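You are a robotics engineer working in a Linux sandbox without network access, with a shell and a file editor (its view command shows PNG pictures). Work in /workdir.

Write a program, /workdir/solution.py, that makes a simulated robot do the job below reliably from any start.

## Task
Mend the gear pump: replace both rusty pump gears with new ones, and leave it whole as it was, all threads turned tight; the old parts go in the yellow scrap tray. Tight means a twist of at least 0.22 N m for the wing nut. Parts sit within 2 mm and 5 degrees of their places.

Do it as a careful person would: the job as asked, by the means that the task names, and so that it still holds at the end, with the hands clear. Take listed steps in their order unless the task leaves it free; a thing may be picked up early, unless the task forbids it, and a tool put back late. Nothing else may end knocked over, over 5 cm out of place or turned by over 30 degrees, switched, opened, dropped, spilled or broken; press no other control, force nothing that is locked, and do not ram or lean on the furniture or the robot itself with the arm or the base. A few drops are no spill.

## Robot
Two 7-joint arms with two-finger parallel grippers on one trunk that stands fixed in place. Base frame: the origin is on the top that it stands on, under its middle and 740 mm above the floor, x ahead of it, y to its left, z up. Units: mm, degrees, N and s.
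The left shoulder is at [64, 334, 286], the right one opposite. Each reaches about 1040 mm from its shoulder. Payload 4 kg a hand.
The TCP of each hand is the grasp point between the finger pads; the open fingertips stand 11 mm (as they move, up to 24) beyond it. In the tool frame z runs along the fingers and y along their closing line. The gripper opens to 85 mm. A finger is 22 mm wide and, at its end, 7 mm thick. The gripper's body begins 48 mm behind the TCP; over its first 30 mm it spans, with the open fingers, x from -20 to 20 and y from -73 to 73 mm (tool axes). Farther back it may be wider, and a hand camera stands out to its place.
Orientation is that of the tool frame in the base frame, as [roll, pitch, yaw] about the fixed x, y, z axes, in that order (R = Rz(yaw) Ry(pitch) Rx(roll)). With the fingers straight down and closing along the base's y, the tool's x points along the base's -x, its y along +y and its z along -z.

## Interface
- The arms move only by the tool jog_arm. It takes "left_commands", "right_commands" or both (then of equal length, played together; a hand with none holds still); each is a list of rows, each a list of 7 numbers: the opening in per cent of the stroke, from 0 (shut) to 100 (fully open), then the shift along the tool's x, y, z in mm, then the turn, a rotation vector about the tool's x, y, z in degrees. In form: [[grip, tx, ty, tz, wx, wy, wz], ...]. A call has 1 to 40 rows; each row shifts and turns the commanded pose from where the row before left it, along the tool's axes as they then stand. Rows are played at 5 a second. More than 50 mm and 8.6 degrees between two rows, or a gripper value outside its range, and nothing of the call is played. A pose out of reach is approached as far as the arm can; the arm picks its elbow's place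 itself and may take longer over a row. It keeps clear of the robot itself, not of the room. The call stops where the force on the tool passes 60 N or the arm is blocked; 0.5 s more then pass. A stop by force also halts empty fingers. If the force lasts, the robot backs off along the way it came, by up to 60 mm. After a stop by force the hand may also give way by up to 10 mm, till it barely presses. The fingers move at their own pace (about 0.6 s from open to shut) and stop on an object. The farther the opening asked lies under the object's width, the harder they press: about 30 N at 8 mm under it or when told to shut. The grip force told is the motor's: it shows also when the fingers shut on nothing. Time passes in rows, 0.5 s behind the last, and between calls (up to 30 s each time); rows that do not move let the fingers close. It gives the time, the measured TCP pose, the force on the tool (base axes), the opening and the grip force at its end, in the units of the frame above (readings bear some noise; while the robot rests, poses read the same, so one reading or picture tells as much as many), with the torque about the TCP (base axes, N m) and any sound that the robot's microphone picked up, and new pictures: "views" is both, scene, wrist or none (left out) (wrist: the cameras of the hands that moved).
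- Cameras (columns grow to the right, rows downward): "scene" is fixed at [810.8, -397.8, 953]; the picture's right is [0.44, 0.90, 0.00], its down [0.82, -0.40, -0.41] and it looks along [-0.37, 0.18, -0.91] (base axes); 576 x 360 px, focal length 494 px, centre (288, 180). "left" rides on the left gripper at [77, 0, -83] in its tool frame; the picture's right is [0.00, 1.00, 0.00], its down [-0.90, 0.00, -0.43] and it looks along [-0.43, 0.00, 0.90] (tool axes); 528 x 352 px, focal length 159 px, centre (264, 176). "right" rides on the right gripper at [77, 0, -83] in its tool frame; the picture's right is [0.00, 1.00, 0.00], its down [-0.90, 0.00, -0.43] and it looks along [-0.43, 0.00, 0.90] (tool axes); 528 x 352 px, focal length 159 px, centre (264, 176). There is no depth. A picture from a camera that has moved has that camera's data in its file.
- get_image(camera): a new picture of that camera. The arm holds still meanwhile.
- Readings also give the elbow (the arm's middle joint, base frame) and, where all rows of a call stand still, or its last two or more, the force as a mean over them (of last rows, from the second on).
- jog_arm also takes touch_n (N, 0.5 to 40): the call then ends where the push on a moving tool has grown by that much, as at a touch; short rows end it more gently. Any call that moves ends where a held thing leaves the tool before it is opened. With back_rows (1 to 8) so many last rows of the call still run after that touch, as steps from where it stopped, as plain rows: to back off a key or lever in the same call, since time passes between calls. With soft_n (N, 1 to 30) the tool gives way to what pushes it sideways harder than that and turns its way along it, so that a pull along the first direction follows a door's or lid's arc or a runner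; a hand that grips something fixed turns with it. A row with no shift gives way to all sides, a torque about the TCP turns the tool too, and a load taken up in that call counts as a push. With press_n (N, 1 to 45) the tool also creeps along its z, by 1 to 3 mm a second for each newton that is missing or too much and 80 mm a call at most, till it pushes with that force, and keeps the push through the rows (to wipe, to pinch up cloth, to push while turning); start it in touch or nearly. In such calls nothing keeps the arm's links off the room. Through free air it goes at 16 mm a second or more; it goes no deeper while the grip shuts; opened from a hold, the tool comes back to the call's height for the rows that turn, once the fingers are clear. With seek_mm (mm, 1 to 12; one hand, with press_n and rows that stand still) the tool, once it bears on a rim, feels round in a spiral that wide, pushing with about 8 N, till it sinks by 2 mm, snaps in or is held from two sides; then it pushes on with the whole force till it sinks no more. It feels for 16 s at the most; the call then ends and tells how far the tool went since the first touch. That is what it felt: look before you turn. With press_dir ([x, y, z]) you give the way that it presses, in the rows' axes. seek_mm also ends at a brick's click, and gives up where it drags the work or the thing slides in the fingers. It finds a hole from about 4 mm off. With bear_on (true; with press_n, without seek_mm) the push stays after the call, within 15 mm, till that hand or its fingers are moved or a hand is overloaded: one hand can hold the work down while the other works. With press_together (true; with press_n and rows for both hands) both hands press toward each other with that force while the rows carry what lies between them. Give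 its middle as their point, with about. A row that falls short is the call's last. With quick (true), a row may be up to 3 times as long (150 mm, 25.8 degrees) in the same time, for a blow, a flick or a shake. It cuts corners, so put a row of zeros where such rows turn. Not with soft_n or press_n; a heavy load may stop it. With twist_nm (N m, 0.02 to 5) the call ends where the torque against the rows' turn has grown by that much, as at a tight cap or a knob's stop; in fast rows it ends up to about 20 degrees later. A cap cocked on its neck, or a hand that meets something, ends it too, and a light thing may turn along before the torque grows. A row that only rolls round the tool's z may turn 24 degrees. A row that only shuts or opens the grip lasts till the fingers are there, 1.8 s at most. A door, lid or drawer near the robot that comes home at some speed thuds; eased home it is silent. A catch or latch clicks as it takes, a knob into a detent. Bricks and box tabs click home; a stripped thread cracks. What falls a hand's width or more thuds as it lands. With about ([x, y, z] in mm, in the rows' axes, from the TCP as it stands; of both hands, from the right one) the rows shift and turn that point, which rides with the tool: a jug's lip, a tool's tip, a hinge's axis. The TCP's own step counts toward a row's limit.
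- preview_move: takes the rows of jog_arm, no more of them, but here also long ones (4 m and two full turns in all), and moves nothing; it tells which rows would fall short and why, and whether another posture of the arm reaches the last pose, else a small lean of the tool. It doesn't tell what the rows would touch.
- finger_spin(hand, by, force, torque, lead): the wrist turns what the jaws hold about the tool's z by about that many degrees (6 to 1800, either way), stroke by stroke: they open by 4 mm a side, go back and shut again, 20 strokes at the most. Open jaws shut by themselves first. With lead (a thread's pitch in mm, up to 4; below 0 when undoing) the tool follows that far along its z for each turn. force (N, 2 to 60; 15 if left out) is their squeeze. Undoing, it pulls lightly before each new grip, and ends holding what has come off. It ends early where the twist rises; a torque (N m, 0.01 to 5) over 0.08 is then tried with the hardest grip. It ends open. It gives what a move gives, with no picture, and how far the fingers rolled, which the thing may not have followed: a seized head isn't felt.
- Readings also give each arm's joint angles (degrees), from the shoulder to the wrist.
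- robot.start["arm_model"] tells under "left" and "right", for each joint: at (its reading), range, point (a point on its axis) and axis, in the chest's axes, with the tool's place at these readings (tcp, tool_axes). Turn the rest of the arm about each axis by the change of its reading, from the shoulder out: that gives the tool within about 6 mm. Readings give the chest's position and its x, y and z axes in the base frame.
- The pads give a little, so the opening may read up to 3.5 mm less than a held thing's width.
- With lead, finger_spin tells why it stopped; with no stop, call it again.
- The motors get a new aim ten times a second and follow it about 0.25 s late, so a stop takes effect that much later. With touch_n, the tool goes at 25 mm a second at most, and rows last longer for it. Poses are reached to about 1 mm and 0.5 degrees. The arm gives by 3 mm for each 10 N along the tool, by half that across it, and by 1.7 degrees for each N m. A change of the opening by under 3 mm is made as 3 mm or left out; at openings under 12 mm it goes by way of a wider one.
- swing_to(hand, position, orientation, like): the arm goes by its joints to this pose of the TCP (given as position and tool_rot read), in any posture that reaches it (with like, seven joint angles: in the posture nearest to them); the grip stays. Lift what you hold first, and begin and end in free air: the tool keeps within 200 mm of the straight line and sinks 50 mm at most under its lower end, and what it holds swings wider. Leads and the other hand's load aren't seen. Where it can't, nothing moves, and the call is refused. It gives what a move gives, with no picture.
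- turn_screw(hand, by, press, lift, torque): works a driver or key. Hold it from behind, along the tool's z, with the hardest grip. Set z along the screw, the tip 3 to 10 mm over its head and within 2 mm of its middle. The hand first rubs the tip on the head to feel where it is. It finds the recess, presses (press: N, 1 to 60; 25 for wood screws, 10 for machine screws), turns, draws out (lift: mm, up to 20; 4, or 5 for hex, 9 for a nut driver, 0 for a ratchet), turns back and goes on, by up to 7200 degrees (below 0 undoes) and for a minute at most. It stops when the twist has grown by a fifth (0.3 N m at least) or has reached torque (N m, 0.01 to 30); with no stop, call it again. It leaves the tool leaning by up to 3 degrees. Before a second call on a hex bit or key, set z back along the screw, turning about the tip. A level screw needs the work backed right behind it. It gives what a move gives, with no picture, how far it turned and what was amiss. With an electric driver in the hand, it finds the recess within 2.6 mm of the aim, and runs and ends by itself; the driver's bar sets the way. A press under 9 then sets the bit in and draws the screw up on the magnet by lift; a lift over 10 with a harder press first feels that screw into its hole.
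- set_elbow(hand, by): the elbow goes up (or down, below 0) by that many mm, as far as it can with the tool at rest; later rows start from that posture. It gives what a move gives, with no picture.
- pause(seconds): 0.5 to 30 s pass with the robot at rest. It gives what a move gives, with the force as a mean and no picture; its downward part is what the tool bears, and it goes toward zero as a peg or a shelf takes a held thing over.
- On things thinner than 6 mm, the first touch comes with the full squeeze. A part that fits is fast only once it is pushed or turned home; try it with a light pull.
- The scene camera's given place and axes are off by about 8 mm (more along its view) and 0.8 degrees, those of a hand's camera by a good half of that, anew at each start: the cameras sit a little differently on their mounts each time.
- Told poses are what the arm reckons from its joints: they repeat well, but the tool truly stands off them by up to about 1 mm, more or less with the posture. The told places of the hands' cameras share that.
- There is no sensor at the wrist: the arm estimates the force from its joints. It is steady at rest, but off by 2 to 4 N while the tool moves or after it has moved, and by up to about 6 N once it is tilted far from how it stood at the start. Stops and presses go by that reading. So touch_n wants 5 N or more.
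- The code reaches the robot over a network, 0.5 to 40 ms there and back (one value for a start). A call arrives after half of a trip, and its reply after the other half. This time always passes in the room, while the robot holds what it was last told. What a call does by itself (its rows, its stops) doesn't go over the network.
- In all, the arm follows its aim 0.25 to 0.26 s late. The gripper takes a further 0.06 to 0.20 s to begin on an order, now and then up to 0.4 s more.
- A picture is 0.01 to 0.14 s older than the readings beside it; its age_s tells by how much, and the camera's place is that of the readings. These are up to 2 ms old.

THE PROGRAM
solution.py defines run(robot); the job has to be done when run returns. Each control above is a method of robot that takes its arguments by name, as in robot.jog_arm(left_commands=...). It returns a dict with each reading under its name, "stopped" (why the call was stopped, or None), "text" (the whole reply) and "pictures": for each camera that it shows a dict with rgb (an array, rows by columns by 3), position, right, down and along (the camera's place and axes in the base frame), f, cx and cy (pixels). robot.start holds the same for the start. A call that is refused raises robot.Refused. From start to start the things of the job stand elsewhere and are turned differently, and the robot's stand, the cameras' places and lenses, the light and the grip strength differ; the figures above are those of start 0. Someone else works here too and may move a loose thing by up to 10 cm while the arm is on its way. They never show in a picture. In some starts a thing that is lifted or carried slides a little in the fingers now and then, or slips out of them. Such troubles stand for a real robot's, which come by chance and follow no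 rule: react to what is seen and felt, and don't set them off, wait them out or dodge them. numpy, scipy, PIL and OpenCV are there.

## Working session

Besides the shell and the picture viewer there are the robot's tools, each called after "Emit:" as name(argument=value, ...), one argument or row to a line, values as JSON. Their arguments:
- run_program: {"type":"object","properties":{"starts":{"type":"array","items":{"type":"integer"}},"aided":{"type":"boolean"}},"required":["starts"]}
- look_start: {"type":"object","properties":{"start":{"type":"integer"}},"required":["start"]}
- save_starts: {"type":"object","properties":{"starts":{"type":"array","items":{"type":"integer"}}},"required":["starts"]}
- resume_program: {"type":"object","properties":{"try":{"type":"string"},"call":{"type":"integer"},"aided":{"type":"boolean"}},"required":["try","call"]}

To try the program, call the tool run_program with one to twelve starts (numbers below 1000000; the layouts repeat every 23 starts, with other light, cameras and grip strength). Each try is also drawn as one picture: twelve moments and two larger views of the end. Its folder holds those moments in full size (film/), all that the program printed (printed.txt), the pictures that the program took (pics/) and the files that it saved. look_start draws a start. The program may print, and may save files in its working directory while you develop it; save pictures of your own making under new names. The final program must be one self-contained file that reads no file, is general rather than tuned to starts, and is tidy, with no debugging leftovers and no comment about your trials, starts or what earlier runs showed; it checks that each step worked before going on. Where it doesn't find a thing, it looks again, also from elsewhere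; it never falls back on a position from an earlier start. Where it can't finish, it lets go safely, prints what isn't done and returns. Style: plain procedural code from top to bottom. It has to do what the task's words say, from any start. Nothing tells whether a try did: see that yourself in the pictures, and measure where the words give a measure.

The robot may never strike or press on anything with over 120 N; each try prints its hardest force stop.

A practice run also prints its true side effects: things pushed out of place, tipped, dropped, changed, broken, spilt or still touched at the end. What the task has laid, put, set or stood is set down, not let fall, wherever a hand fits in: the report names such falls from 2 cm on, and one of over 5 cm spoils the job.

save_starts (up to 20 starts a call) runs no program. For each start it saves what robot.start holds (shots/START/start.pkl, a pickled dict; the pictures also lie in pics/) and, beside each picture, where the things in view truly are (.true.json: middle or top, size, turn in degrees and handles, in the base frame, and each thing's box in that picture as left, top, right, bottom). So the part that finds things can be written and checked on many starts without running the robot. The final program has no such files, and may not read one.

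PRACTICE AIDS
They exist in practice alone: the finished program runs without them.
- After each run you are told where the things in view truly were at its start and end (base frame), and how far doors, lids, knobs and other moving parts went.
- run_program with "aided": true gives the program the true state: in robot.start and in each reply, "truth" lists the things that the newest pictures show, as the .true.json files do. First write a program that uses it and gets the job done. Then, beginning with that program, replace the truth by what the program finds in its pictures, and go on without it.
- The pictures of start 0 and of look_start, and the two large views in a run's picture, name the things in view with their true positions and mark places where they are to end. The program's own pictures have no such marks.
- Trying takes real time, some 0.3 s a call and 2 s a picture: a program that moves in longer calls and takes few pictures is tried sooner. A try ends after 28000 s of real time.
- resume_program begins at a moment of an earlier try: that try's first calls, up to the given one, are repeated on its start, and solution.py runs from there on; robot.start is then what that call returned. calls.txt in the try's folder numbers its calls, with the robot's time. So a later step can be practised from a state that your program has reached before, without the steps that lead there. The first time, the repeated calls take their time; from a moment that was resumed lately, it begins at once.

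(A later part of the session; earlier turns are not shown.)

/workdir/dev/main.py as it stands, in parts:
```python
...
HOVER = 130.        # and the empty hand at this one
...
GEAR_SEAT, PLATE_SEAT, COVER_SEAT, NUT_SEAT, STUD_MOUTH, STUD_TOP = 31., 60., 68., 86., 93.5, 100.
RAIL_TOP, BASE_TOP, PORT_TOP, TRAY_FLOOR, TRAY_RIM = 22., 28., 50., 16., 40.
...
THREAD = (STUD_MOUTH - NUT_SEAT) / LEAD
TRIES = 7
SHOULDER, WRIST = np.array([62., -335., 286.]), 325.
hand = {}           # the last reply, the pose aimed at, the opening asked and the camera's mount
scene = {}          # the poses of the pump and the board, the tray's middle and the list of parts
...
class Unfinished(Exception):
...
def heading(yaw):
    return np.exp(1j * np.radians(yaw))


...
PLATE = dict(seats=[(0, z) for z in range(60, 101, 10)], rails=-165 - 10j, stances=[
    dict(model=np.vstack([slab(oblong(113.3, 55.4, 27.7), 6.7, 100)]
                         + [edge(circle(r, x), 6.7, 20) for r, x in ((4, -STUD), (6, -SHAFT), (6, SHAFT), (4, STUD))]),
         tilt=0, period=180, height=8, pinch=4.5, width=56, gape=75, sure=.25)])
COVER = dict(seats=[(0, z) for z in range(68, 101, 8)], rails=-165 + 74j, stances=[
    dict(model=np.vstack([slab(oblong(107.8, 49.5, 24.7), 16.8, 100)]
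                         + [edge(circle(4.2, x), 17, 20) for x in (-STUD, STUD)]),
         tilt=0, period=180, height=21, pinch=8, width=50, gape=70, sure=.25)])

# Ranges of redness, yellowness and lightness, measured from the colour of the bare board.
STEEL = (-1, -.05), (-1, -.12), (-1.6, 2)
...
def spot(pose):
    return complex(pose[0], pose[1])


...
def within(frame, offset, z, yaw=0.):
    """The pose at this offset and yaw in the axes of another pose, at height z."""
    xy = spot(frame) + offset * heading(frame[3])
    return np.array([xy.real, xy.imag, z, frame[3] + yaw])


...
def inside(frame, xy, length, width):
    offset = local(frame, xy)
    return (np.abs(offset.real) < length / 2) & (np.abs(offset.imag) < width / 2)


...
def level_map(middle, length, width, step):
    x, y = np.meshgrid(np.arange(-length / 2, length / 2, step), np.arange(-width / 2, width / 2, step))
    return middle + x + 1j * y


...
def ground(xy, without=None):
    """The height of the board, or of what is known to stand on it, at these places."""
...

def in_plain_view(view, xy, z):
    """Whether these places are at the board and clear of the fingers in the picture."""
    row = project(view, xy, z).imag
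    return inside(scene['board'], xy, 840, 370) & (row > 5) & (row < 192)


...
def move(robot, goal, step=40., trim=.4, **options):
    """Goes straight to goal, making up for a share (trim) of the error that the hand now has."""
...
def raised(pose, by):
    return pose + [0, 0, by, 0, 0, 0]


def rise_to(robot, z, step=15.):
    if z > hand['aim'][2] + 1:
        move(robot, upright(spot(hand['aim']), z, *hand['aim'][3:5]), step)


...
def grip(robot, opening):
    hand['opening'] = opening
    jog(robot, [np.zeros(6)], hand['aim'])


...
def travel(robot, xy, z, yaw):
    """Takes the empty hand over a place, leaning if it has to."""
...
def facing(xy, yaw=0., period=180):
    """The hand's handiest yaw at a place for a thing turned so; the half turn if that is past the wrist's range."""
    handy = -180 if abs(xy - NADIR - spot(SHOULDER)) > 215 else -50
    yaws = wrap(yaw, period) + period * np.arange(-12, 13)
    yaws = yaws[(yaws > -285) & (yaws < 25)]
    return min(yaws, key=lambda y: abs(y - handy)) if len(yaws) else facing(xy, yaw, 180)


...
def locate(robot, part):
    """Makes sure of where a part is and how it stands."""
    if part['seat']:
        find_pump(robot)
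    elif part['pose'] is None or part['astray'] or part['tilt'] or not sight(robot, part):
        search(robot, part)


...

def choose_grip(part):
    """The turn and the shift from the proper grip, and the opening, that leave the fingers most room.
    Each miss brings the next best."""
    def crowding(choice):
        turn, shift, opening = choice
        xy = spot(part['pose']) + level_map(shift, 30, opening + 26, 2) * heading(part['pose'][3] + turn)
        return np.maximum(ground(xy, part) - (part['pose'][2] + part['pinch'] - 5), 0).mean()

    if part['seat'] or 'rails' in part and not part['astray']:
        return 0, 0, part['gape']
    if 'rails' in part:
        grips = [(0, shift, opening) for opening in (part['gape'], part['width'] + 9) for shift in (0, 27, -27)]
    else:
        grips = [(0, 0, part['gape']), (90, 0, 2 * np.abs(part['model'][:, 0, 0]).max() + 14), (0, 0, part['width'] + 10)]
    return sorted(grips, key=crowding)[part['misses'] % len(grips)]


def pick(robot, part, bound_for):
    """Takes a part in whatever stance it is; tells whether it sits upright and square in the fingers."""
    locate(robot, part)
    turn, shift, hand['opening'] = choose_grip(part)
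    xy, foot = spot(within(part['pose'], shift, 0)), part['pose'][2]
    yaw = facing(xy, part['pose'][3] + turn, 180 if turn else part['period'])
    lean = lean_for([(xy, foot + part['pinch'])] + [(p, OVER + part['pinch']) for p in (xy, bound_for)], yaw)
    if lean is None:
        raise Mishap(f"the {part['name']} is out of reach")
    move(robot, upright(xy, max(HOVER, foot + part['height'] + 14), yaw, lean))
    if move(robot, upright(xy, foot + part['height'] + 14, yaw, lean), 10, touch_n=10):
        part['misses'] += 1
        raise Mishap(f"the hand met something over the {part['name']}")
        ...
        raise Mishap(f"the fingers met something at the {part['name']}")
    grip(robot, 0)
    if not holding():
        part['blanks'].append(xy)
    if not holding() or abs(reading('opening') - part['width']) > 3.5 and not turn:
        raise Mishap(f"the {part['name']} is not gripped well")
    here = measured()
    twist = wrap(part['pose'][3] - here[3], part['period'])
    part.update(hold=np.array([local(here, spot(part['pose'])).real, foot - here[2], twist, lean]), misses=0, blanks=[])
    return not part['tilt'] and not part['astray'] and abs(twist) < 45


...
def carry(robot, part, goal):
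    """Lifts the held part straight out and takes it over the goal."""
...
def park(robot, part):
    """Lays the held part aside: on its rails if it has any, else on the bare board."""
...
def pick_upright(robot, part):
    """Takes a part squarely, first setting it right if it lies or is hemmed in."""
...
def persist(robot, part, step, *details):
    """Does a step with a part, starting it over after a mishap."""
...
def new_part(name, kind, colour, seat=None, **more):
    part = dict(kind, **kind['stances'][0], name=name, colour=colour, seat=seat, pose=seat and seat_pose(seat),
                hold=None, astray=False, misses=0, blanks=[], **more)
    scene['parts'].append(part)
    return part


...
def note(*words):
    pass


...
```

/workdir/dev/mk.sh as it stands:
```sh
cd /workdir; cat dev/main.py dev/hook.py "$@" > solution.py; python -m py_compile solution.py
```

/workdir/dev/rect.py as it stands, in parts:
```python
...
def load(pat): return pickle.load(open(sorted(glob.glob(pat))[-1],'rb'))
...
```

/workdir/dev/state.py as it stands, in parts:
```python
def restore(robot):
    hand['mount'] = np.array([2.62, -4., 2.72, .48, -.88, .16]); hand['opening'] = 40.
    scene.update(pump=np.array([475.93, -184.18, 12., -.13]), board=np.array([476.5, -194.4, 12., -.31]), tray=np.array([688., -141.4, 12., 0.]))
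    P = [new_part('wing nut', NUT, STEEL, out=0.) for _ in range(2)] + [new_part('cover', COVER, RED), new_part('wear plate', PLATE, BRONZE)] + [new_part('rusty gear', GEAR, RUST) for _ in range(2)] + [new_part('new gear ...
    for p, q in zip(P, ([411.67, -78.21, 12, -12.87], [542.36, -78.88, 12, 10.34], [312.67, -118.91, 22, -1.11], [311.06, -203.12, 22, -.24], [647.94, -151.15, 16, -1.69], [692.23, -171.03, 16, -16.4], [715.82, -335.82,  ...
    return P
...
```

View /workdir/v/m.png

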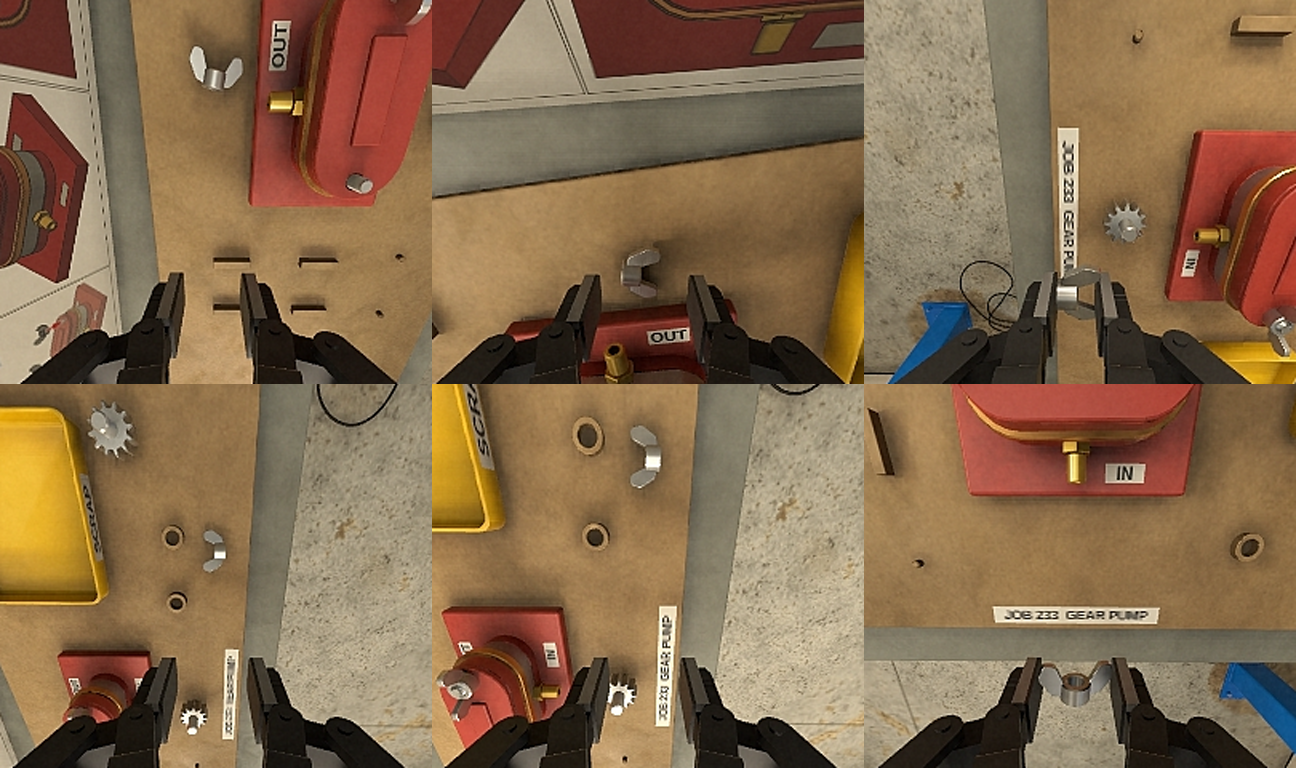

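```bash
cd /workdir && cp dev/main.py dev/main_v6.py && python - <<'E'
s=open('dev/main.py').read()
def rep(a,b):
    global s
    assert s.count(a)==1,(s.count(a),a)
    s=s.replace(a,b)
rep("TRIES = 7","TRIES = 10")
rep('''def in_plain_view(''','''def in_the_way(xy, z, part):
    """How far other things, with the board's rails, cups and pins, rise over z at these places, on average."""
    heights = ground(xy, part)
    for middle, length, width in FIXTURES:
        under = inside(within(scene['board'], middle, 0), xy, length, width)
        heights[under] = np.maximum(heights[under], RAIL_TOP)
    return np.maximum(heights - z, 0).mean()


def in_plain_view(''')
rep('''# Ranges of redness''','''# Middle, length and width of what is fixed on the board.
FIXTURES = ([(kind['rails'] + x, 8, 36) for kind in (PLATE, COVER) for x in (-29, 29)]
            + [(x - 78j, 20, 20) for x in (140, 195)] + [(x - 90j, 6, 6) for x in (-132, -200)])

# Ranges of redness''')
i=s.index('def choose_grip'); j=s.index('    xy, foot = spot(within(part')
s=s[:i]+'''def crowding(part, pose, turn, shift, opening):
    """How much stands in the fingers' way, with the part at this pose and gripped so."""
    xy = spot(pose) + level_map(shift, 30, opening + 22, 2) * heading(pose[3] + turn)
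    return in_the_way(xy, pose[2] + part['pinch'] - 4, part)


def grips_for(part):
    """Grips as a turn and a shift from the proper one and an opening, the one with most room first."""
    if part['seat'] or 'rails' in part and not part['astray']:
        return [(0, 0, part['gape'])]
    if 'rails' in part:
        grips = [(0, shift, opening) for opening in (part['gape'], part['width'] + 9) for shift in (0, 27, -27)]
    else:
        grips = [(0, 0, part['gape']), (90, 0, 2 * np.abs(part['model'][:, 0, 0]).max() + 14), (0, 0, part['width'] + 10)]
    return sorted(grips, key=lambda choice: crowding(part, part['pose'], *choice))


def drag_clear(robot, part):
    """Drags a hemmed-in part to where there is room to grip it, with the shut fingers pressed on its top."""
    def hindrance(shift):
        body = level_map(0, *np.ptp(part['model'][:, 0, :2], axis=0) - 6, 3) * heading(yaw) + xy
        goal = part['pose'] + [shift.real, shift.imag, 0, 0]
        return (sum(in_the_way(body + share * shift, foot + 3, part) for share in (.25, .5, .75, 1))
                + crowding(part, goal, 0, 0, part['gape']) + abs(shift) / 300 + 9 * ~inside(scene['board'], spot(goal), 620, 240))

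    xy, foot, yaw = spot(part['pose']), part['pose'][2], facing(spot(part['pose']), part['pose'][3])
    shifts = sorted((far * heading(way) for far in (30, 60) for way in range(0, 360, 30)), key=hindrance)
    shift = shifts[part['drags'] % 5]
    note('DRAG', part['name'], part['pose'], np.round(shift))
    part.update(drags=part['drags'] + 1, astray=True)
    hand['opening'] = 0
    travel(robot, xy, HOVER, yaw)
    if move(robot, raised(hand['aim'], foot + part['height'] + 28 - HOVER), 10, touch_n=10) \\
            or move(robot, raised(hand['aim'], -38), 2, 0, touch_n=7):
        move(robot, hand['aim'] + [0, 0, -3, 0, 0, 0], 3, 0)
        move(robot, hand['aim'] + [shift.real, shift.imag, 0, 0, 0, 0], 4, 0, touch_n=25)
    rise_to(robot, HOVER, 10)
    grip(robot, 40)


def pick(robot, part, bound_for):
    """Takes a part in whatever stance it is; tells whether it sits upright and square in the fingers."""
    locate(robot, part)
    grips = grips_for(part)
    if part['misses'] > 2 and not part['seat'] or part['misses'] and 'rails' in part and crowding(part, part['pose'], *grips[0]) > .1:
        drag_clear(robot, part)
        part['misses'] = 0
        locate(robot, part)
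        grips = grips_for(part)
    turn, shift, hand['opening'] = grips[part['misses'] % len(grips)]
'''+s[j:]
rep("misses=0, blanks=[])\n    return not","misses=0, drags=0, blanks=[])\n    return not")
rep("astray=False, misses=0, blanks=[], **more","astray=False, misses=0, drags=0, blanks=[], **more")
open('dev/main.py','w').write(s)
E
cat > dev/mkstate.py <<'E'
# usage: mkstate.py run picture_no  -> prints a restore() for the state saved with that picture, and the call number
import sys,glob,pickle,numpy as np
run,k=sys.argv[1],int(sys.argv[2]); v=pickle.load(open(glob.glob(f'/workdir/runs/{run}/s{k:03d}_*.pkl')[0],'rb')); st=v['state']; sc=st['scene']
L=lambda a: None if a is None else np.round(np.array(a,float),2).tolist()
print(f"\ndef restore(robot):\n    hand['mount'] = np.array({L(st['mount'])}); hand['opening'] = {max(round(v['r']['right_opening']),30)}")
print("    scene.update(" + ', '.join(f"{n}=np.array({L(sc[n])})" for n in ('pump','board','tray')) + ")\n    P = []")
for p in sc['parts']:
    kind,col={'wing nut':('NUT','STEEL'),'cover':('COVER','RED'),'wear plate':('PLATE','BRONZE'),'rusty gear':('GEAR','RUST'),'new gear':('GEAR','STEEL')}[p['name']]
    pose=p['pose'] if p['pose'] is not None else [p['lost at'].real,p['lost at'].imag,12,0]
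    print(f"    P.append(new_part({p['name']!r}, {kind}, {col}, {tuple(L(p['seat'])) if p['seat'] else None}{', out=%r'%float(p['out']) if 'out' in p else ''})); P[-1].update(pose=np.array({L(pose)}), astray={bool(p['astray'] or p['tilt'] or p['pose'] is None)})")
print("    return P")
c=[l.split()[0] for l in open(f'/workdir/runs/{run}/calls.txt') if 'get_image' in l and float(l.split()[1])>=v['r']['t']-.05]
print('call',c[0],'t',v['r']['t'],file=sys.stderr)
E
cat > dev/torture.py <<'E'

# ---- torture: slips at random places along the way between the pump and a part's resting place
_rng = np.random.default_rng(SEED)
def _truth_of(part, xy):
    c = [t for t in _D['truth'] or [] if t['name'].startswith(part['name'].split()[0][:3]) and t['name'].endswith(part['name'].split()[-1]) or part['name'] in t['name']]
    return c and min(c, key=lambda t: abs(spot(t['centre']) - xy))
def slip_between(robot, part, a, b):
    if _rng.random() < .5: a, b = b, a
    carry(robot, part, np.r_[a.real, a.imag, 0, part['pose'][3]])
    far = max(_rng.random() * abs(b - a), 20)
    _D['cur'] = {'slip': ('xy', far), 'z': 0., 'xy': 0.}
    carry(robot, part, np.r_[b.real, b.imag, 0, part['pose'][3]])
def trial(robot, part, a, b, state):
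    if state:
        state.clear(); pick_upright(robot, part); slip_between(robot, part, a or spot(part['pose']), b)
    else:
        pick_upright(robot, part); park(robot, part); locate(robot, part)
E
cat > dev/x5.py <<'E'

def mend(robot):
    P = restore(robot); nuts, (cover, plate), rusty, fresh = P[:2], P[2:4], P[4:6], P[6:]
    persist(robot, plate, take_off)
    for k in range(10):
        persist(robot, plate, trial, None, spot(scene['pump']), [1])
    persist(robot, plate, put_in, (0, PLATE_SEAT, 0), STUD_TOP)
    for k in range(10):
        persist(robot, cover, trial, None, spot(scene['pump']), [1])
E
python dev/mkstate.py 026_start1034 27 > dev/st.py; echo "SEED = 1" >> dev/st.py; sh dev/mk.sh dev/inj.py dev/st.py dev/torture.py dev/x5.py; cat dev/st.py | head -8
```

```text
def restore(robot):
    hand['mount'] = np.array([-2.61, 3.99, -2.74, -0.22, 0.02, -0.16]); hand['opening'] = 30
    scene.update(pump=np.array([526.62, -183.3, 12.0, 0.16]), board=np.array([526.29, -194.05, 12.0, 0.01]), tray=np.array([736.29, -141.05, 12.0, 0.0]))
    P = []
    P.append(new_part('wing nut', NUT, STEEL, None, out=2186.0)); P[-1].update(pose=np.array([526.6, -77.84, 12.0, -12.73]), astray=False)
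    P.append(new_part('wing nut', NUT, STEEL, None, out=2166.0)); P[-1].update(pose=np.array([591.98, -78.95, 12.0, 0.93]), astray=False)
    P.append(new_part('cover', COVER, RED, None)); P[-1].update(pose=np.array([361.17, -119.77, 22.0, -0.07]), astray=False)call 251 t 382.2
```

```bash
cd /workdir && wc -l dev/main.py solution.py
```

```text
  1153 dev/main.py
  1282 solution.py
  2435 total
```

```bash
cd /workdir && sed -n 1,420p dev/main.py
```

```text
"""Mends the gear pump with the right hand: wing nuts, cover and wear plate off, rusty gears
into the tray, new gears in, plate and cover back on, nuts tight.

A part's pose is [x, y, height of its foot, yaw]. The hand's pose is [x, y, z, yaw, lean, tip]
of its pinch point, with the fingers straight down at zero lean and tip. Places on a level
plane and pixels are complex numbers.
"""
import cv2
import numpy as np
from scipy.ndimage import maximum_filter
from scipy.optimize import least_squares, minimize
from scipy.spatial.transform import Rotation

TOP = 12.           # height of the board's top
OVER = 114.         # a carried part's foot clears the pump at this height
HOVER = 130.        # and the empty hand at this one
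PINCH = 16.         # the pinch point lies this far beyond the TCP
NADIR = 62.         # the hand stands this far beside a thing to have its camera over it
STUD, SHAFT = 43., 15.      # studs and gear shafts, from the pump's middle
GEAR_SEAT, PLATE_SEAT, COVER_SEAT, NUT_SEAT, STUD_MOUTH, STUD_TOP = 31., 60., 68., 86., 93.5, 100.
RAIL_TOP, BASE_TOP, PORT_TOP, TRAY_FLOOR, TRAY_RIM = 22., 28., 50., 16., 40.
LEAD = 1.25 / 360   # mm of thread for each degree
THREAD = (STUD_MOUTH - NUT_SEAT) / LEAD
TRIES = 10
SHOULDER, WRIST = np.array([62., -335., 286.]), 325.

hand = {}           # the last reply, the pose aimed at, the opening asked and the camera's mount
scene = {}          # the poses of the pump and the board, the tray's middle and the list of parts


class Mishap(Exception):
    """A step went wrong and may be tried again."""


class Unfinished(Exception):
    """The job cannot go on."""


# ---------------------------------------------------------------- shapes

def heading(yaw):
    return np.exp(1j * np.radians(yaw))


def circle(radius, x=0.):
    return x + radius * np.exp(2j * np.pi * np.arange(40) / 40)


def oblong(length, width, radius=0., x=0.):
    arc = radius * np.exp(.5j * np.pi * np.linspace(0, 1, 8))
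    corner = length / 2 - radius + 1j * (width / 2 - radius)
    corners = (corner, -corner.conjugate(), -corner, corner.conjugate())
    return x + np.concatenate([c + arc * 1j ** k for k, c in enumerate(corners)])


def teeth():
    tooth = np.array([12.25 - 1.95j, 16.2 - .5j, 16.2 + .5j, 12.25 + 1.95j])
    return np.concatenate([tooth * np.exp(1j * np.pi * k / 6) for k in range(12)])


def edge(outline, z, count, faces=1):
    """Points on a level outline, each with its direction and the way it faces: up, down (-1) or out (0)."""
    run = np.r_[0, np.cumsum(np.abs(np.roll(outline, -1) - outline))]
    at = (np.arange(count) + .5) * run[-1] / count
    before, here, after = (np.interp(at + d, run[:-1], outline, period=run[-1]) for d in (-.4, 0, .4))
    way = (after - before) / np.abs(after - before)
    flat = np.c_[here, way, -1j * way * (faces == 0)]
    return np.dstack([flat.real, flat.imag, np.tile([z, 0, faces], (count, 1))])


def rod(xy, low, high, count, faces):
    """Points on an upright edge that faces this level way."""
    return np.array([[[xy.real, xy.imag, z], [0, 0, 1], [faces.real, faces.imag, 0]] for z in np.linspace(low, high, count)])


def slab(outline, height, count):
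    return np.vstack([edge(outline, height, count), edge(outline, 0, count, 0)])


def turned(model, axes, angles):
    return model @ Rotation.from_euler(axes, angles, degrees=True).as_matrix().T


def gear_edges(spin):
    """A gear's edges as seen from its side, with its teeth turned by spin."""
    wheel = [edge(teeth(), 29, 72), edge(teeth(), 9, 72, -1)] + [rod(16 * heading(a), 11, 27, 3, heading(a)) for a in range(0, 360, 30)]
    stubs = [edge(circle(5.3), 49, 18), edge(circle(5.3), 0, 18, -1), rod(6j, 33, 47, 12, 1), rod(-6j, 33, 47, 12, 1)]
    return np.vstack([turned(np.vstack(wheel), 'z', spin)] + stubs)


def nut_edges():
    """A wing nut's edges as seen from its side, with the wings along y."""
    wing = np.array([1 + 8j, 6 + 14j, 14 + 19j, 19 + 18.5j, 21.7 + 15j, 20 + 12j, 10 + 7.5j])
    wings = turned(np.vstack([edge(wing, 1.8, 40), edge(wing.conj(), 1.8, 40)]), 'yz', [-90, 180])
    return np.vstack([wings, edge(circle(7.7), 10, 24, 0), edge(circle(7.7), 0, 24, 0), edge(circle(4), 0, 12, -1)])


def lying(edges, centre, tilt, **more):
    """The stance of a part tipped over by tilt, with its centre over the origin and its top towards -x."""
    model = turned(edges - [[0, 0, centre], [0, 0, 0], [0, 0, 0]], 'y', -tilt)
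    low = model[:, 0, 2].min()
    model[:, 0, 2] -= low
    return dict(model=model, tilt=tilt, period=360, height=model[:, 0, 2].max(), pinch=max(-low - 5, 8.5), **more)


BOARD = edge(oblong(679, 298), 0, 300)
BASE = slab(oblong(150, 104.3), 15, 170)
RINGS = np.vstack([edge(circle(7.7, x), 84, 30) for x in (-STUD, STUD)])
STUDS = np.vstack([BASE[np.abs(BASE[:, 1, 0]) > .9]] + [edge(circle(3.2, x), 88, 40) for x in (-STUD, STUD)])
POCKETS = np.vstack([edge(circle(17.6, x), 47.6, 50) for x in (-SHAFT, SHAFT)])
OPENED = np.vstack([STUDS, edge(oblong(106.5, 47.5, 23.7), 47.6, 80),
                    POCKETS[np.hypot(np.abs(POCKETS[:, 0, 0]) - SHAFT, POCKETS[:, 0, 1]) > 17.4]])

# A kind of part has its seats in the pump and its stances, the upright one first. Of each stance, model: its
# edges; period: the turn that leaves it alike; pinch: the grip's height; width: the opening on it; gape: the
# opening to pass it; sure: the score that tells it is there.
GEAR = dict(seats=[(x, GEAR_SEAT + z) for x in (-SHAFT, SHAFT) for z in (0, 9, 20)], stances=[
    dict(model=np.vstack([edge(teeth(), 29, 132), edge(circle(4.75), 49, 26)]),
         tilt=0, period=30, height=49, pinch=41, width=12, gape=28, sure=.24),
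    *(lying(gear_edges(spin), 19, tilt, width=33, gape=56, sure=.15, likely=.02) for tilt in (44, 90, 119) for spin in (0, 10, 20))])
NUT = dict(seats=[(x, STUD_MOUTH) for x in (-STUD, STUD)], stances=[
    dict(model=np.vstack([edge(circle(7.7), 10, 40), edge(circle(4), 10, 22)]
                         + [edge(oblong(6, 4, x=x), 20.8, 16) for x in (-14, 14)]),
         tilt=0, period=180, height=22, pinch=10, width=16, gape=32, sure=.36),
    lying(nut_edges(), 14, 118, width=37, gape=52, sure=.2, likely=.08)])
PLATE = dict(seats=[(0, z) for z in range(60, 101, 10)], rails=-165 - 10j, stances=[
    dict(model=np.vstack([slab(oblong(113.3, 55.4, 27.7), 6.7, 100)]
                         + [edge(circle(r, x), 6.7, 20) for r, x in ((4, -STUD), (6, -SHAFT), (6, SHAFT), (4, STUD))]),
         tilt=0, period=180, height=8, pinch=4.5, width=56, gape=75, sure=.25)])
COVER = dict(seats=[(0, z) for z in range(68, 101, 8)], rails=-165 + 74j, stances=[
    dict(model=np.vstack([slab(oblong(107.8, 49.5, 24.7), 16.8, 100)]
                         + [edge(circle(4.2, x), 17, 20) for x in (-STUD, STUD)]),
         tilt=0, period=180, height=21, pinch=8, width=50, gape=70, sure=.25)])

# Middle, length and width of what is fixed on the board.
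FIXTURES = ([(kind['rails'] + x, 8, 36) for kind in (PLATE, COVER) for x in (-29, 29)]
            + [(x - 78j, 20, 20) for x in (140, 195)] + [(x - 90j, 6, 6) for x in (-132, -200)])

# Ranges of redness, yellowness and lightness, measured from the colour of the bare board.
STEEL = (-1, -.05), (-1, -.12), (-1.6, 2)
RUST = (.06, .5), (-.45, .3), (-2.5, -.45)
BRONZE = (-.25, .3), (-.3, .7), (-1, 2)
RED = (.2, 2), (-1, .2), (-2, 1)


def spot(pose):
    return complex(pose[0], pose[1])


def wrap(angle, period):
    return (angle + period / 2) % period - period / 2


def within(frame, offset, z, yaw=0.):
    """The pose at this offset and yaw in the axes of another pose, at height z."""
    xy = spot(frame) + offset * heading(frame[3])
    return np.array([xy.real, xy.imag, z, frame[3] + yaw])


def local(frame, xy):
    return (xy - spot(frame)) / heading(frame[3])


def inside(frame, xy, length, width):
    offset = local(frame, xy)
    return (np.abs(offset.real) < length / 2) & (np.abs(offset.imag) < width / 2)


def seat_pose(seat):
    return within(scene['pump'], *seat)


def grid(spans, steps):
    axes = [np.arange(-(span // step), span // step + 1) * step for span, step in zip(spans, steps)]
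    return np.stack(np.meshgrid(*axes, indexing='ij'), -1).reshape(-1, len(axes))


# ---------------------------------------------------------------- seeing

def aimed(view, mount):
    """The view with its camera's place and axes corrected for how it sits on its mount."""
    axes = np.array([view['right'], view['down'], view['along']]).T
    return dict(view, eye=view['position'] + axes @ mount[:3],
                axes=axes @ Rotation.from_rotvec(mount[3:], degrees=True).as_matrix())


def look(robot):
    """A hand picture with its edge field: at each half pixel the edge's strength and twice its angle."""
    picture = robot.get_image(camera='right')['pictures']['right']
    rgb = cv2.resize(picture['rgb'], None, fx=2, fy=2, interpolation=cv2.INTER_CUBIC).astype(np.float32)
    level = np.log(cv2.GaussianBlur(rgb, (0, 0), 1.) + 40)
    gx, gy = cv2.Sobel(level, -1, 1, 0) / 4, cv2.Sobel(level, -1, 0, 1) / 4
    size = np.sqrt((gx * gx + gy * gy).mean(2)) + 1e-6
    field = np.dstack([(gy * gy - gx * gx).mean(2), -2 * (gx * gy).mean(2)]) / (size * (size + .08))[..., None]
    return aimed(dict(picture, field=field), hand['mount'])


def project(view, xy, z):
    x, y, z = xy.real - view['eye'][0], xy.imag - view['eye'][1], z - view['eye'][2]
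    u, v, w = (x * a[0] + y * a[1] + z * a[2] for a in view['axes'].T)
    return (u + 1j * v) * (view['f'] / np.maximum(w, 1)) + complex(view['cx'] - .5, view['cy'] - .5)


def sample(image, pixels):
    return cv2.remap(image, pixels.real.astype(np.float32), pixels.imag.astype(np.float32), cv2.INTER_LINEAR)


def at_level(view, image, xy, z):
    """What an image of this view shows at these places."""
    return sample(image, project(view, xy, z))


def level_map(middle, length, width, step):
    x, y = np.meshgrid(np.arange(-length / 2, length / 2, step), np.arange(-width / 2, width / 2, step))
    return middle + x + 1j * y


def colours(rgb):
    """Redness, yellowness and lightness, as logarithms."""
    red, green, blue = np.moveaxis(np.log(rgb + np.float32(4)), -1, 0)
    return np.dstack([red - green, green - blue, green])


def tints(view):
    """The picture's colours, measured from that of the bare board in it."""
    picture = colours(view['rgb'])
    xy = spot(scene['board']) + level_map(0, 660, 280, 8) * heading(scene['board'][3])
    board = at_level(view, picture, xy, TOP).reshape(-1, 3)
    wood = (board[:, 0] > .1) & (board[:, 0] < .45) & (board[:, 1] > .2) & (board[:, 1] < .8) & (board[:, 2] > 4)
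    if wood.sum() < 20:
        raise Mishap('the board is not in view')
    return picture - np.median(board[wood], axis=0)


def mask_of(view, part):
    """What in the picture has the part's colour."""
    low, high = np.array(part['colour']).T
    tint = cv2.GaussianBlur(tints(view), (0, 0), .6)
    return cv2.GaussianBlur(((low < tint) & (tint < high)).all(2).astype(np.float32), (0, 0), .8)


def standing_out(view, others, xy):
    """What in the picture does not lie flat on the board or the table around xy, as other views tell."""
    def corners(of, z):
        return project(of, xy + 50 * 1j ** np.arange(4), z).view(float).reshape(4, 2).astype(np.float32)

    def gap(other, z):
        warp = cv2.getPerspectiveTransform(corners(other, z), corners(view, z))
        change = tints(view) - cv2.warpPerspective(tints(other), warp, view['rgb'].shape[1::-1])
        return cv2.GaussianBlur(np.abs(cv2.GaussianBlur(change, (0, 0), 1.5)) @ np.float32([2, 2, .7]), (0, 0), 2)

    gaps = [np.median([gap(other, z) for other in others if other is not view], axis=0) for z in (0, TOP)]
    return np.clip(5 * np.minimum(*gaps) - .7, 0, 1)


def blobs(mask, xy, least):
    """The places of each patch of the mask with at least so many cells, largest first."""
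    _, labels, stats, _ = cv2.connectedComponentsWithStats(mask.astype(np.uint8))
    return [xy[labels == k] for k in np.argsort(-stats[:, 4]) if k and stats[k, 4] >= least]


def outline_pose(patch):
    """The pose on the board of the least oblong around these places."""
    (x, y), (length, width), yaw = cv2.minAreaRect(np.c_[patch.real, patch.imag].astype(np.float32))
    return np.array([x, y, TOP, wrap(yaw + 90 * (width > length), 180)])


def placed(points, poses):
    """The places and heights of a model's points at each pose."""
    return (points[:, :2] @ [1, 1j]) * heading(poses[:, 3:]) + poses[:, :2] @ [[1], [1j]], points[:, 2] + poses[:, 2:3]


def agreement(view, model, poses):
    """How well a view follows the model's edges at each pose, 1 at best; less where they leave its mask."""
    points, ways, faces = model.transpose(1, 0, 2)
    pixels = project(view, *placed(points, poses))
    slope = (project(view, *placed(points + ways, poses)) - pixels) ** 2
    field = sample(view['field'], 2 * pixels + .5 + .5j)
    fit = (field[..., 0] * slope.real + field[..., 1] * slope.imag) / (np.abs(slope) + 1e-9)
    eye = (spot(view['eye']) - poses[:, :2] @ [1, 1j]) / heading(poses[:, 3])
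    seen = np.c_[eye.real, eye.imag, view['eye'][2] - poses[:, 2]] @ faces.T > (points * faces).sum(1)
    marks = (fit * seen).sum(1) / np.maximum(seen.sum(1), 1)
    return marks + .5 * (sample(view['mask'], pixels).mean(1) - 1) if 'mask' in view else marks


def score(views, model, poses):
    return np.concatenate([np.mean([agreement(view, model, poses[k:k + 200]) for view in views], axis=0)
                           for k in range(0, len(poses), 200)])


def grid_steps(model, step):
    return step * np.array([1, 1, 1.5, 70 / np.hypot(*model[:, 0, :2].T).max()])


def best_of(views, model, poses, steps):
    """Refines the likeliest of these poses by shrinking steps; gives the best and its score."""
    best = poses[np.argsort(-score(views, model[::2], poses))[:8]]
    around = grid(steps > 0, [1] * 4) * steps
    for share in (.6, .4, .25, .15, .08, .04):
        poses = (best[:, None] + share * around).reshape(-1, 4)
        marks = score(views, model, poses)
        best = poses[marks.reshape(len(best), -1).argmax(1) + np.arange(len(best)) * len(around)]
    return poses[marks.argmax()], marks.max()


def match(views, model, guess, reach, turn=0., rise=0., step=1.5):
    """The model's best pose within reach (mm), turn (degrees) and rise (mm) of the guess, and its score."""
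    spans, steps = np.array([reach, reach, rise, turn]), grid_steps(model, step)
    return best_of(views, model, guess + grid(spans, steps), steps * (spans > 0))


def ground(xy, without=None):
    """The height of the board, or of what is known to stand on it, at these places."""
    z = np.where(inside(scene['board'], xy, 680, 300), TOP, 0.)
    z[inside(scene['tray'], xy, 156, 126)] = TRAY_RIM
    z[inside(scene['tray'], xy, 136, 106)] = TRAY_FLOOR
    z[inside(scene['pump'], xy, 150, 104)] = BASE_TOP
    z[inside(scene['pump'], xy, 14, 90)] = PORT_TOP
    z[inside(scene['pump'], xy, 106, 48)] = PLATE_SEAT
    for part in scene['parts']:
        if part is not without and part['pose'] is not None:
            under = inside(part['pose'], xy, 108, 50) if 'rails' in part else np.abs(xy - spot(part['pose'])) < 16
            z[under] = np.maximum(z[under], part['pose'][2] + min(part['height'], 29))
    return z


def in_the_way(xy, z, part):
    """How far other things, with the board's rails, cups and pins, rise over z at these places, on average."""
    heights = ground(xy, part)
    for middle, length, width in FIXTURES:
        under = inside(within(scene['board'], middle, 0), xy, length, width)
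        heights[under] = np.maximum(heights[under], RAIL_TOP)
    return np.maximum(heights - z, 0).mean()


def in_plain_view(view, xy, z):
    """Whether these places are at the board and clear of the fingers in the picture."""
    row = project(view, xy, z).imag
    return inside(scene['board'], xy, 840, 370) & (row > 5) & (row < 192)


def scan(view, part, middle, size, shunned):
    """The likeliest upright pose of a part around middle, and its score."""
    model, big = part['stances'][0]['model'], 'rails' in part
    xy = level_map(middle, size, 1.4 * size, 3 if big else 2)
    z = np.full(xy.shape, RAIL_TOP - 3) if big else ground(xy)
    pixels = project(view, xy, z + model[0, 0, 2])
    coloured = cv2.blur(sample(mask_of(view, part), pixels), (9, 9))
    busy = cv2.blur(np.linalg.norm(sample(view['field'], 2 * pixels), axis=2), (9, 9))
    keep = (coloured > .5) if big else (coloured > .15) & (busy > .1)
    keep &= in_plain_view(view, xy, z + model[0, 0, 2])
    places = np.vstack([np.c_[xy.real[keep], xy.imag[keep], z[keep]], [seat_pose(seat)[:3] for seat in part['seats']]])
    flat = places[:, :2] @ [1, 1j]
    places = places[(np.abs(flat - middle) < size) & (np.abs(flat[:, None] - np.array(shunned)) > 18).all(1)]
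    if not len(places):
        return None, 0.
    steps = grid_steps(model, 3 if big else 2) * [1, 1, 2 * big, 1]
    yaws = np.arange(0, part['stances'][0]['period'], steps[3])
    return best_of([view], model, np.c_[np.repeat(places, len(yaws), 0), np.tile(yaws, len(places))], steps)


def glimpses(view, part):
    """Places where the part may lie, the likeliest first: patches of its colour with edges in all directions."""
    def soft(image, sigma=4.5):
        return cv2.GaussianBlur(image, (0, 0), sigma)

    xy = level_map(spot(view['eye']), 340, 340, 2)
    z = ground(xy) + 15
    coloured, field = at_level(view, mask_of(view, part), xy, z), sample(view['field'], 2 * project(view, xy, z))
    crossed = soft(np.linalg.norm(field, axis=2)) - np.linalg.norm(soft(field), axis=2)
    signs = soft(coloured) * (1 - .6 * soft(coloured, 14)) * crossed * in_plain_view(view, xy, z)
    peaks = (signs == maximum_filter(signs, 17)) & (signs > .075)
    return xy[peaks][np.argsort(inside(scene['pump'], xy[peaks], 130, 90) - signs[peaks])]


def red_base(view):
    """The pump's pose from the red patches of a view from high up, and its score."""
    xy = level_map(spot(view['eye']), 900, 700, 2)
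    found = [(None, 0.)]
    for patch in blobs(at_level(view, colours(view['rgb']), xy, BASE_TOP)[..., 0] > .55, xy, 1500)[:4]:
        found.append(match([view], BASE, outline_pose(patch), 20, 6, 16, 2.5))
    return max(found, key=lambda f: f[1])


def calibrate(views, pump):
    """How the hand camera sits on its mount, and the pump's pose, from views of the whole pump."""
    whole, sharp = np.vstack([BASE, RINGS]), np.vstack([STUDS, RINGS])
    fits = [match([view], whole, pump, 20, 3, 16, 2.5)[0] for view in views]
    seen = [project(view, *placed(whole[:, 0], fit[None])) for view, fit in zip(views, fits)]

    def standing(values):
        return np.array([[values[6], values[7], TOP, values[8]]])

    def misses(values):
        points = placed(whole[:, 0], standing(values))
        gaps = [project(aimed(view, values[:6]), *points) - pixels for view, pixels in zip(views, seen)]
        return np.r_[np.concatenate(gaps).view(float).ravel(), 3 * values[3:6]]

    rough = least_squares(misses, np.r_[hand['mount'], pump[[0, 1, 3]]], loss='soft_l1').x
    unit = np.array([1, 1, 1, .3, .3, .3, 1, 1, .5])

    def lack(change):
        values = rough + change * unit
        return -score([aimed(view, values[:6]) for view in views], sharp, standing(values))[0]

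    def slope(change):
        return np.array([lack(change + d) - lack(change - d) for d in .15 * np.eye(9)]) / .3

    best = minimize(lack, np.zeros(9), jac=slope, method='BFGS', options={'maxiter': 60})
    values = rough + best.x * unit
    return values[:6], standing(values)[0], -best.fun


# ---------------------------------------------------------------- moving

FLIP = Rotation.from_euler('y', 180, degrees=True)


def attitude(pose):
    return Rotation.from_euler('ZYX', pose[3:], degrees=True) * FLIP
```

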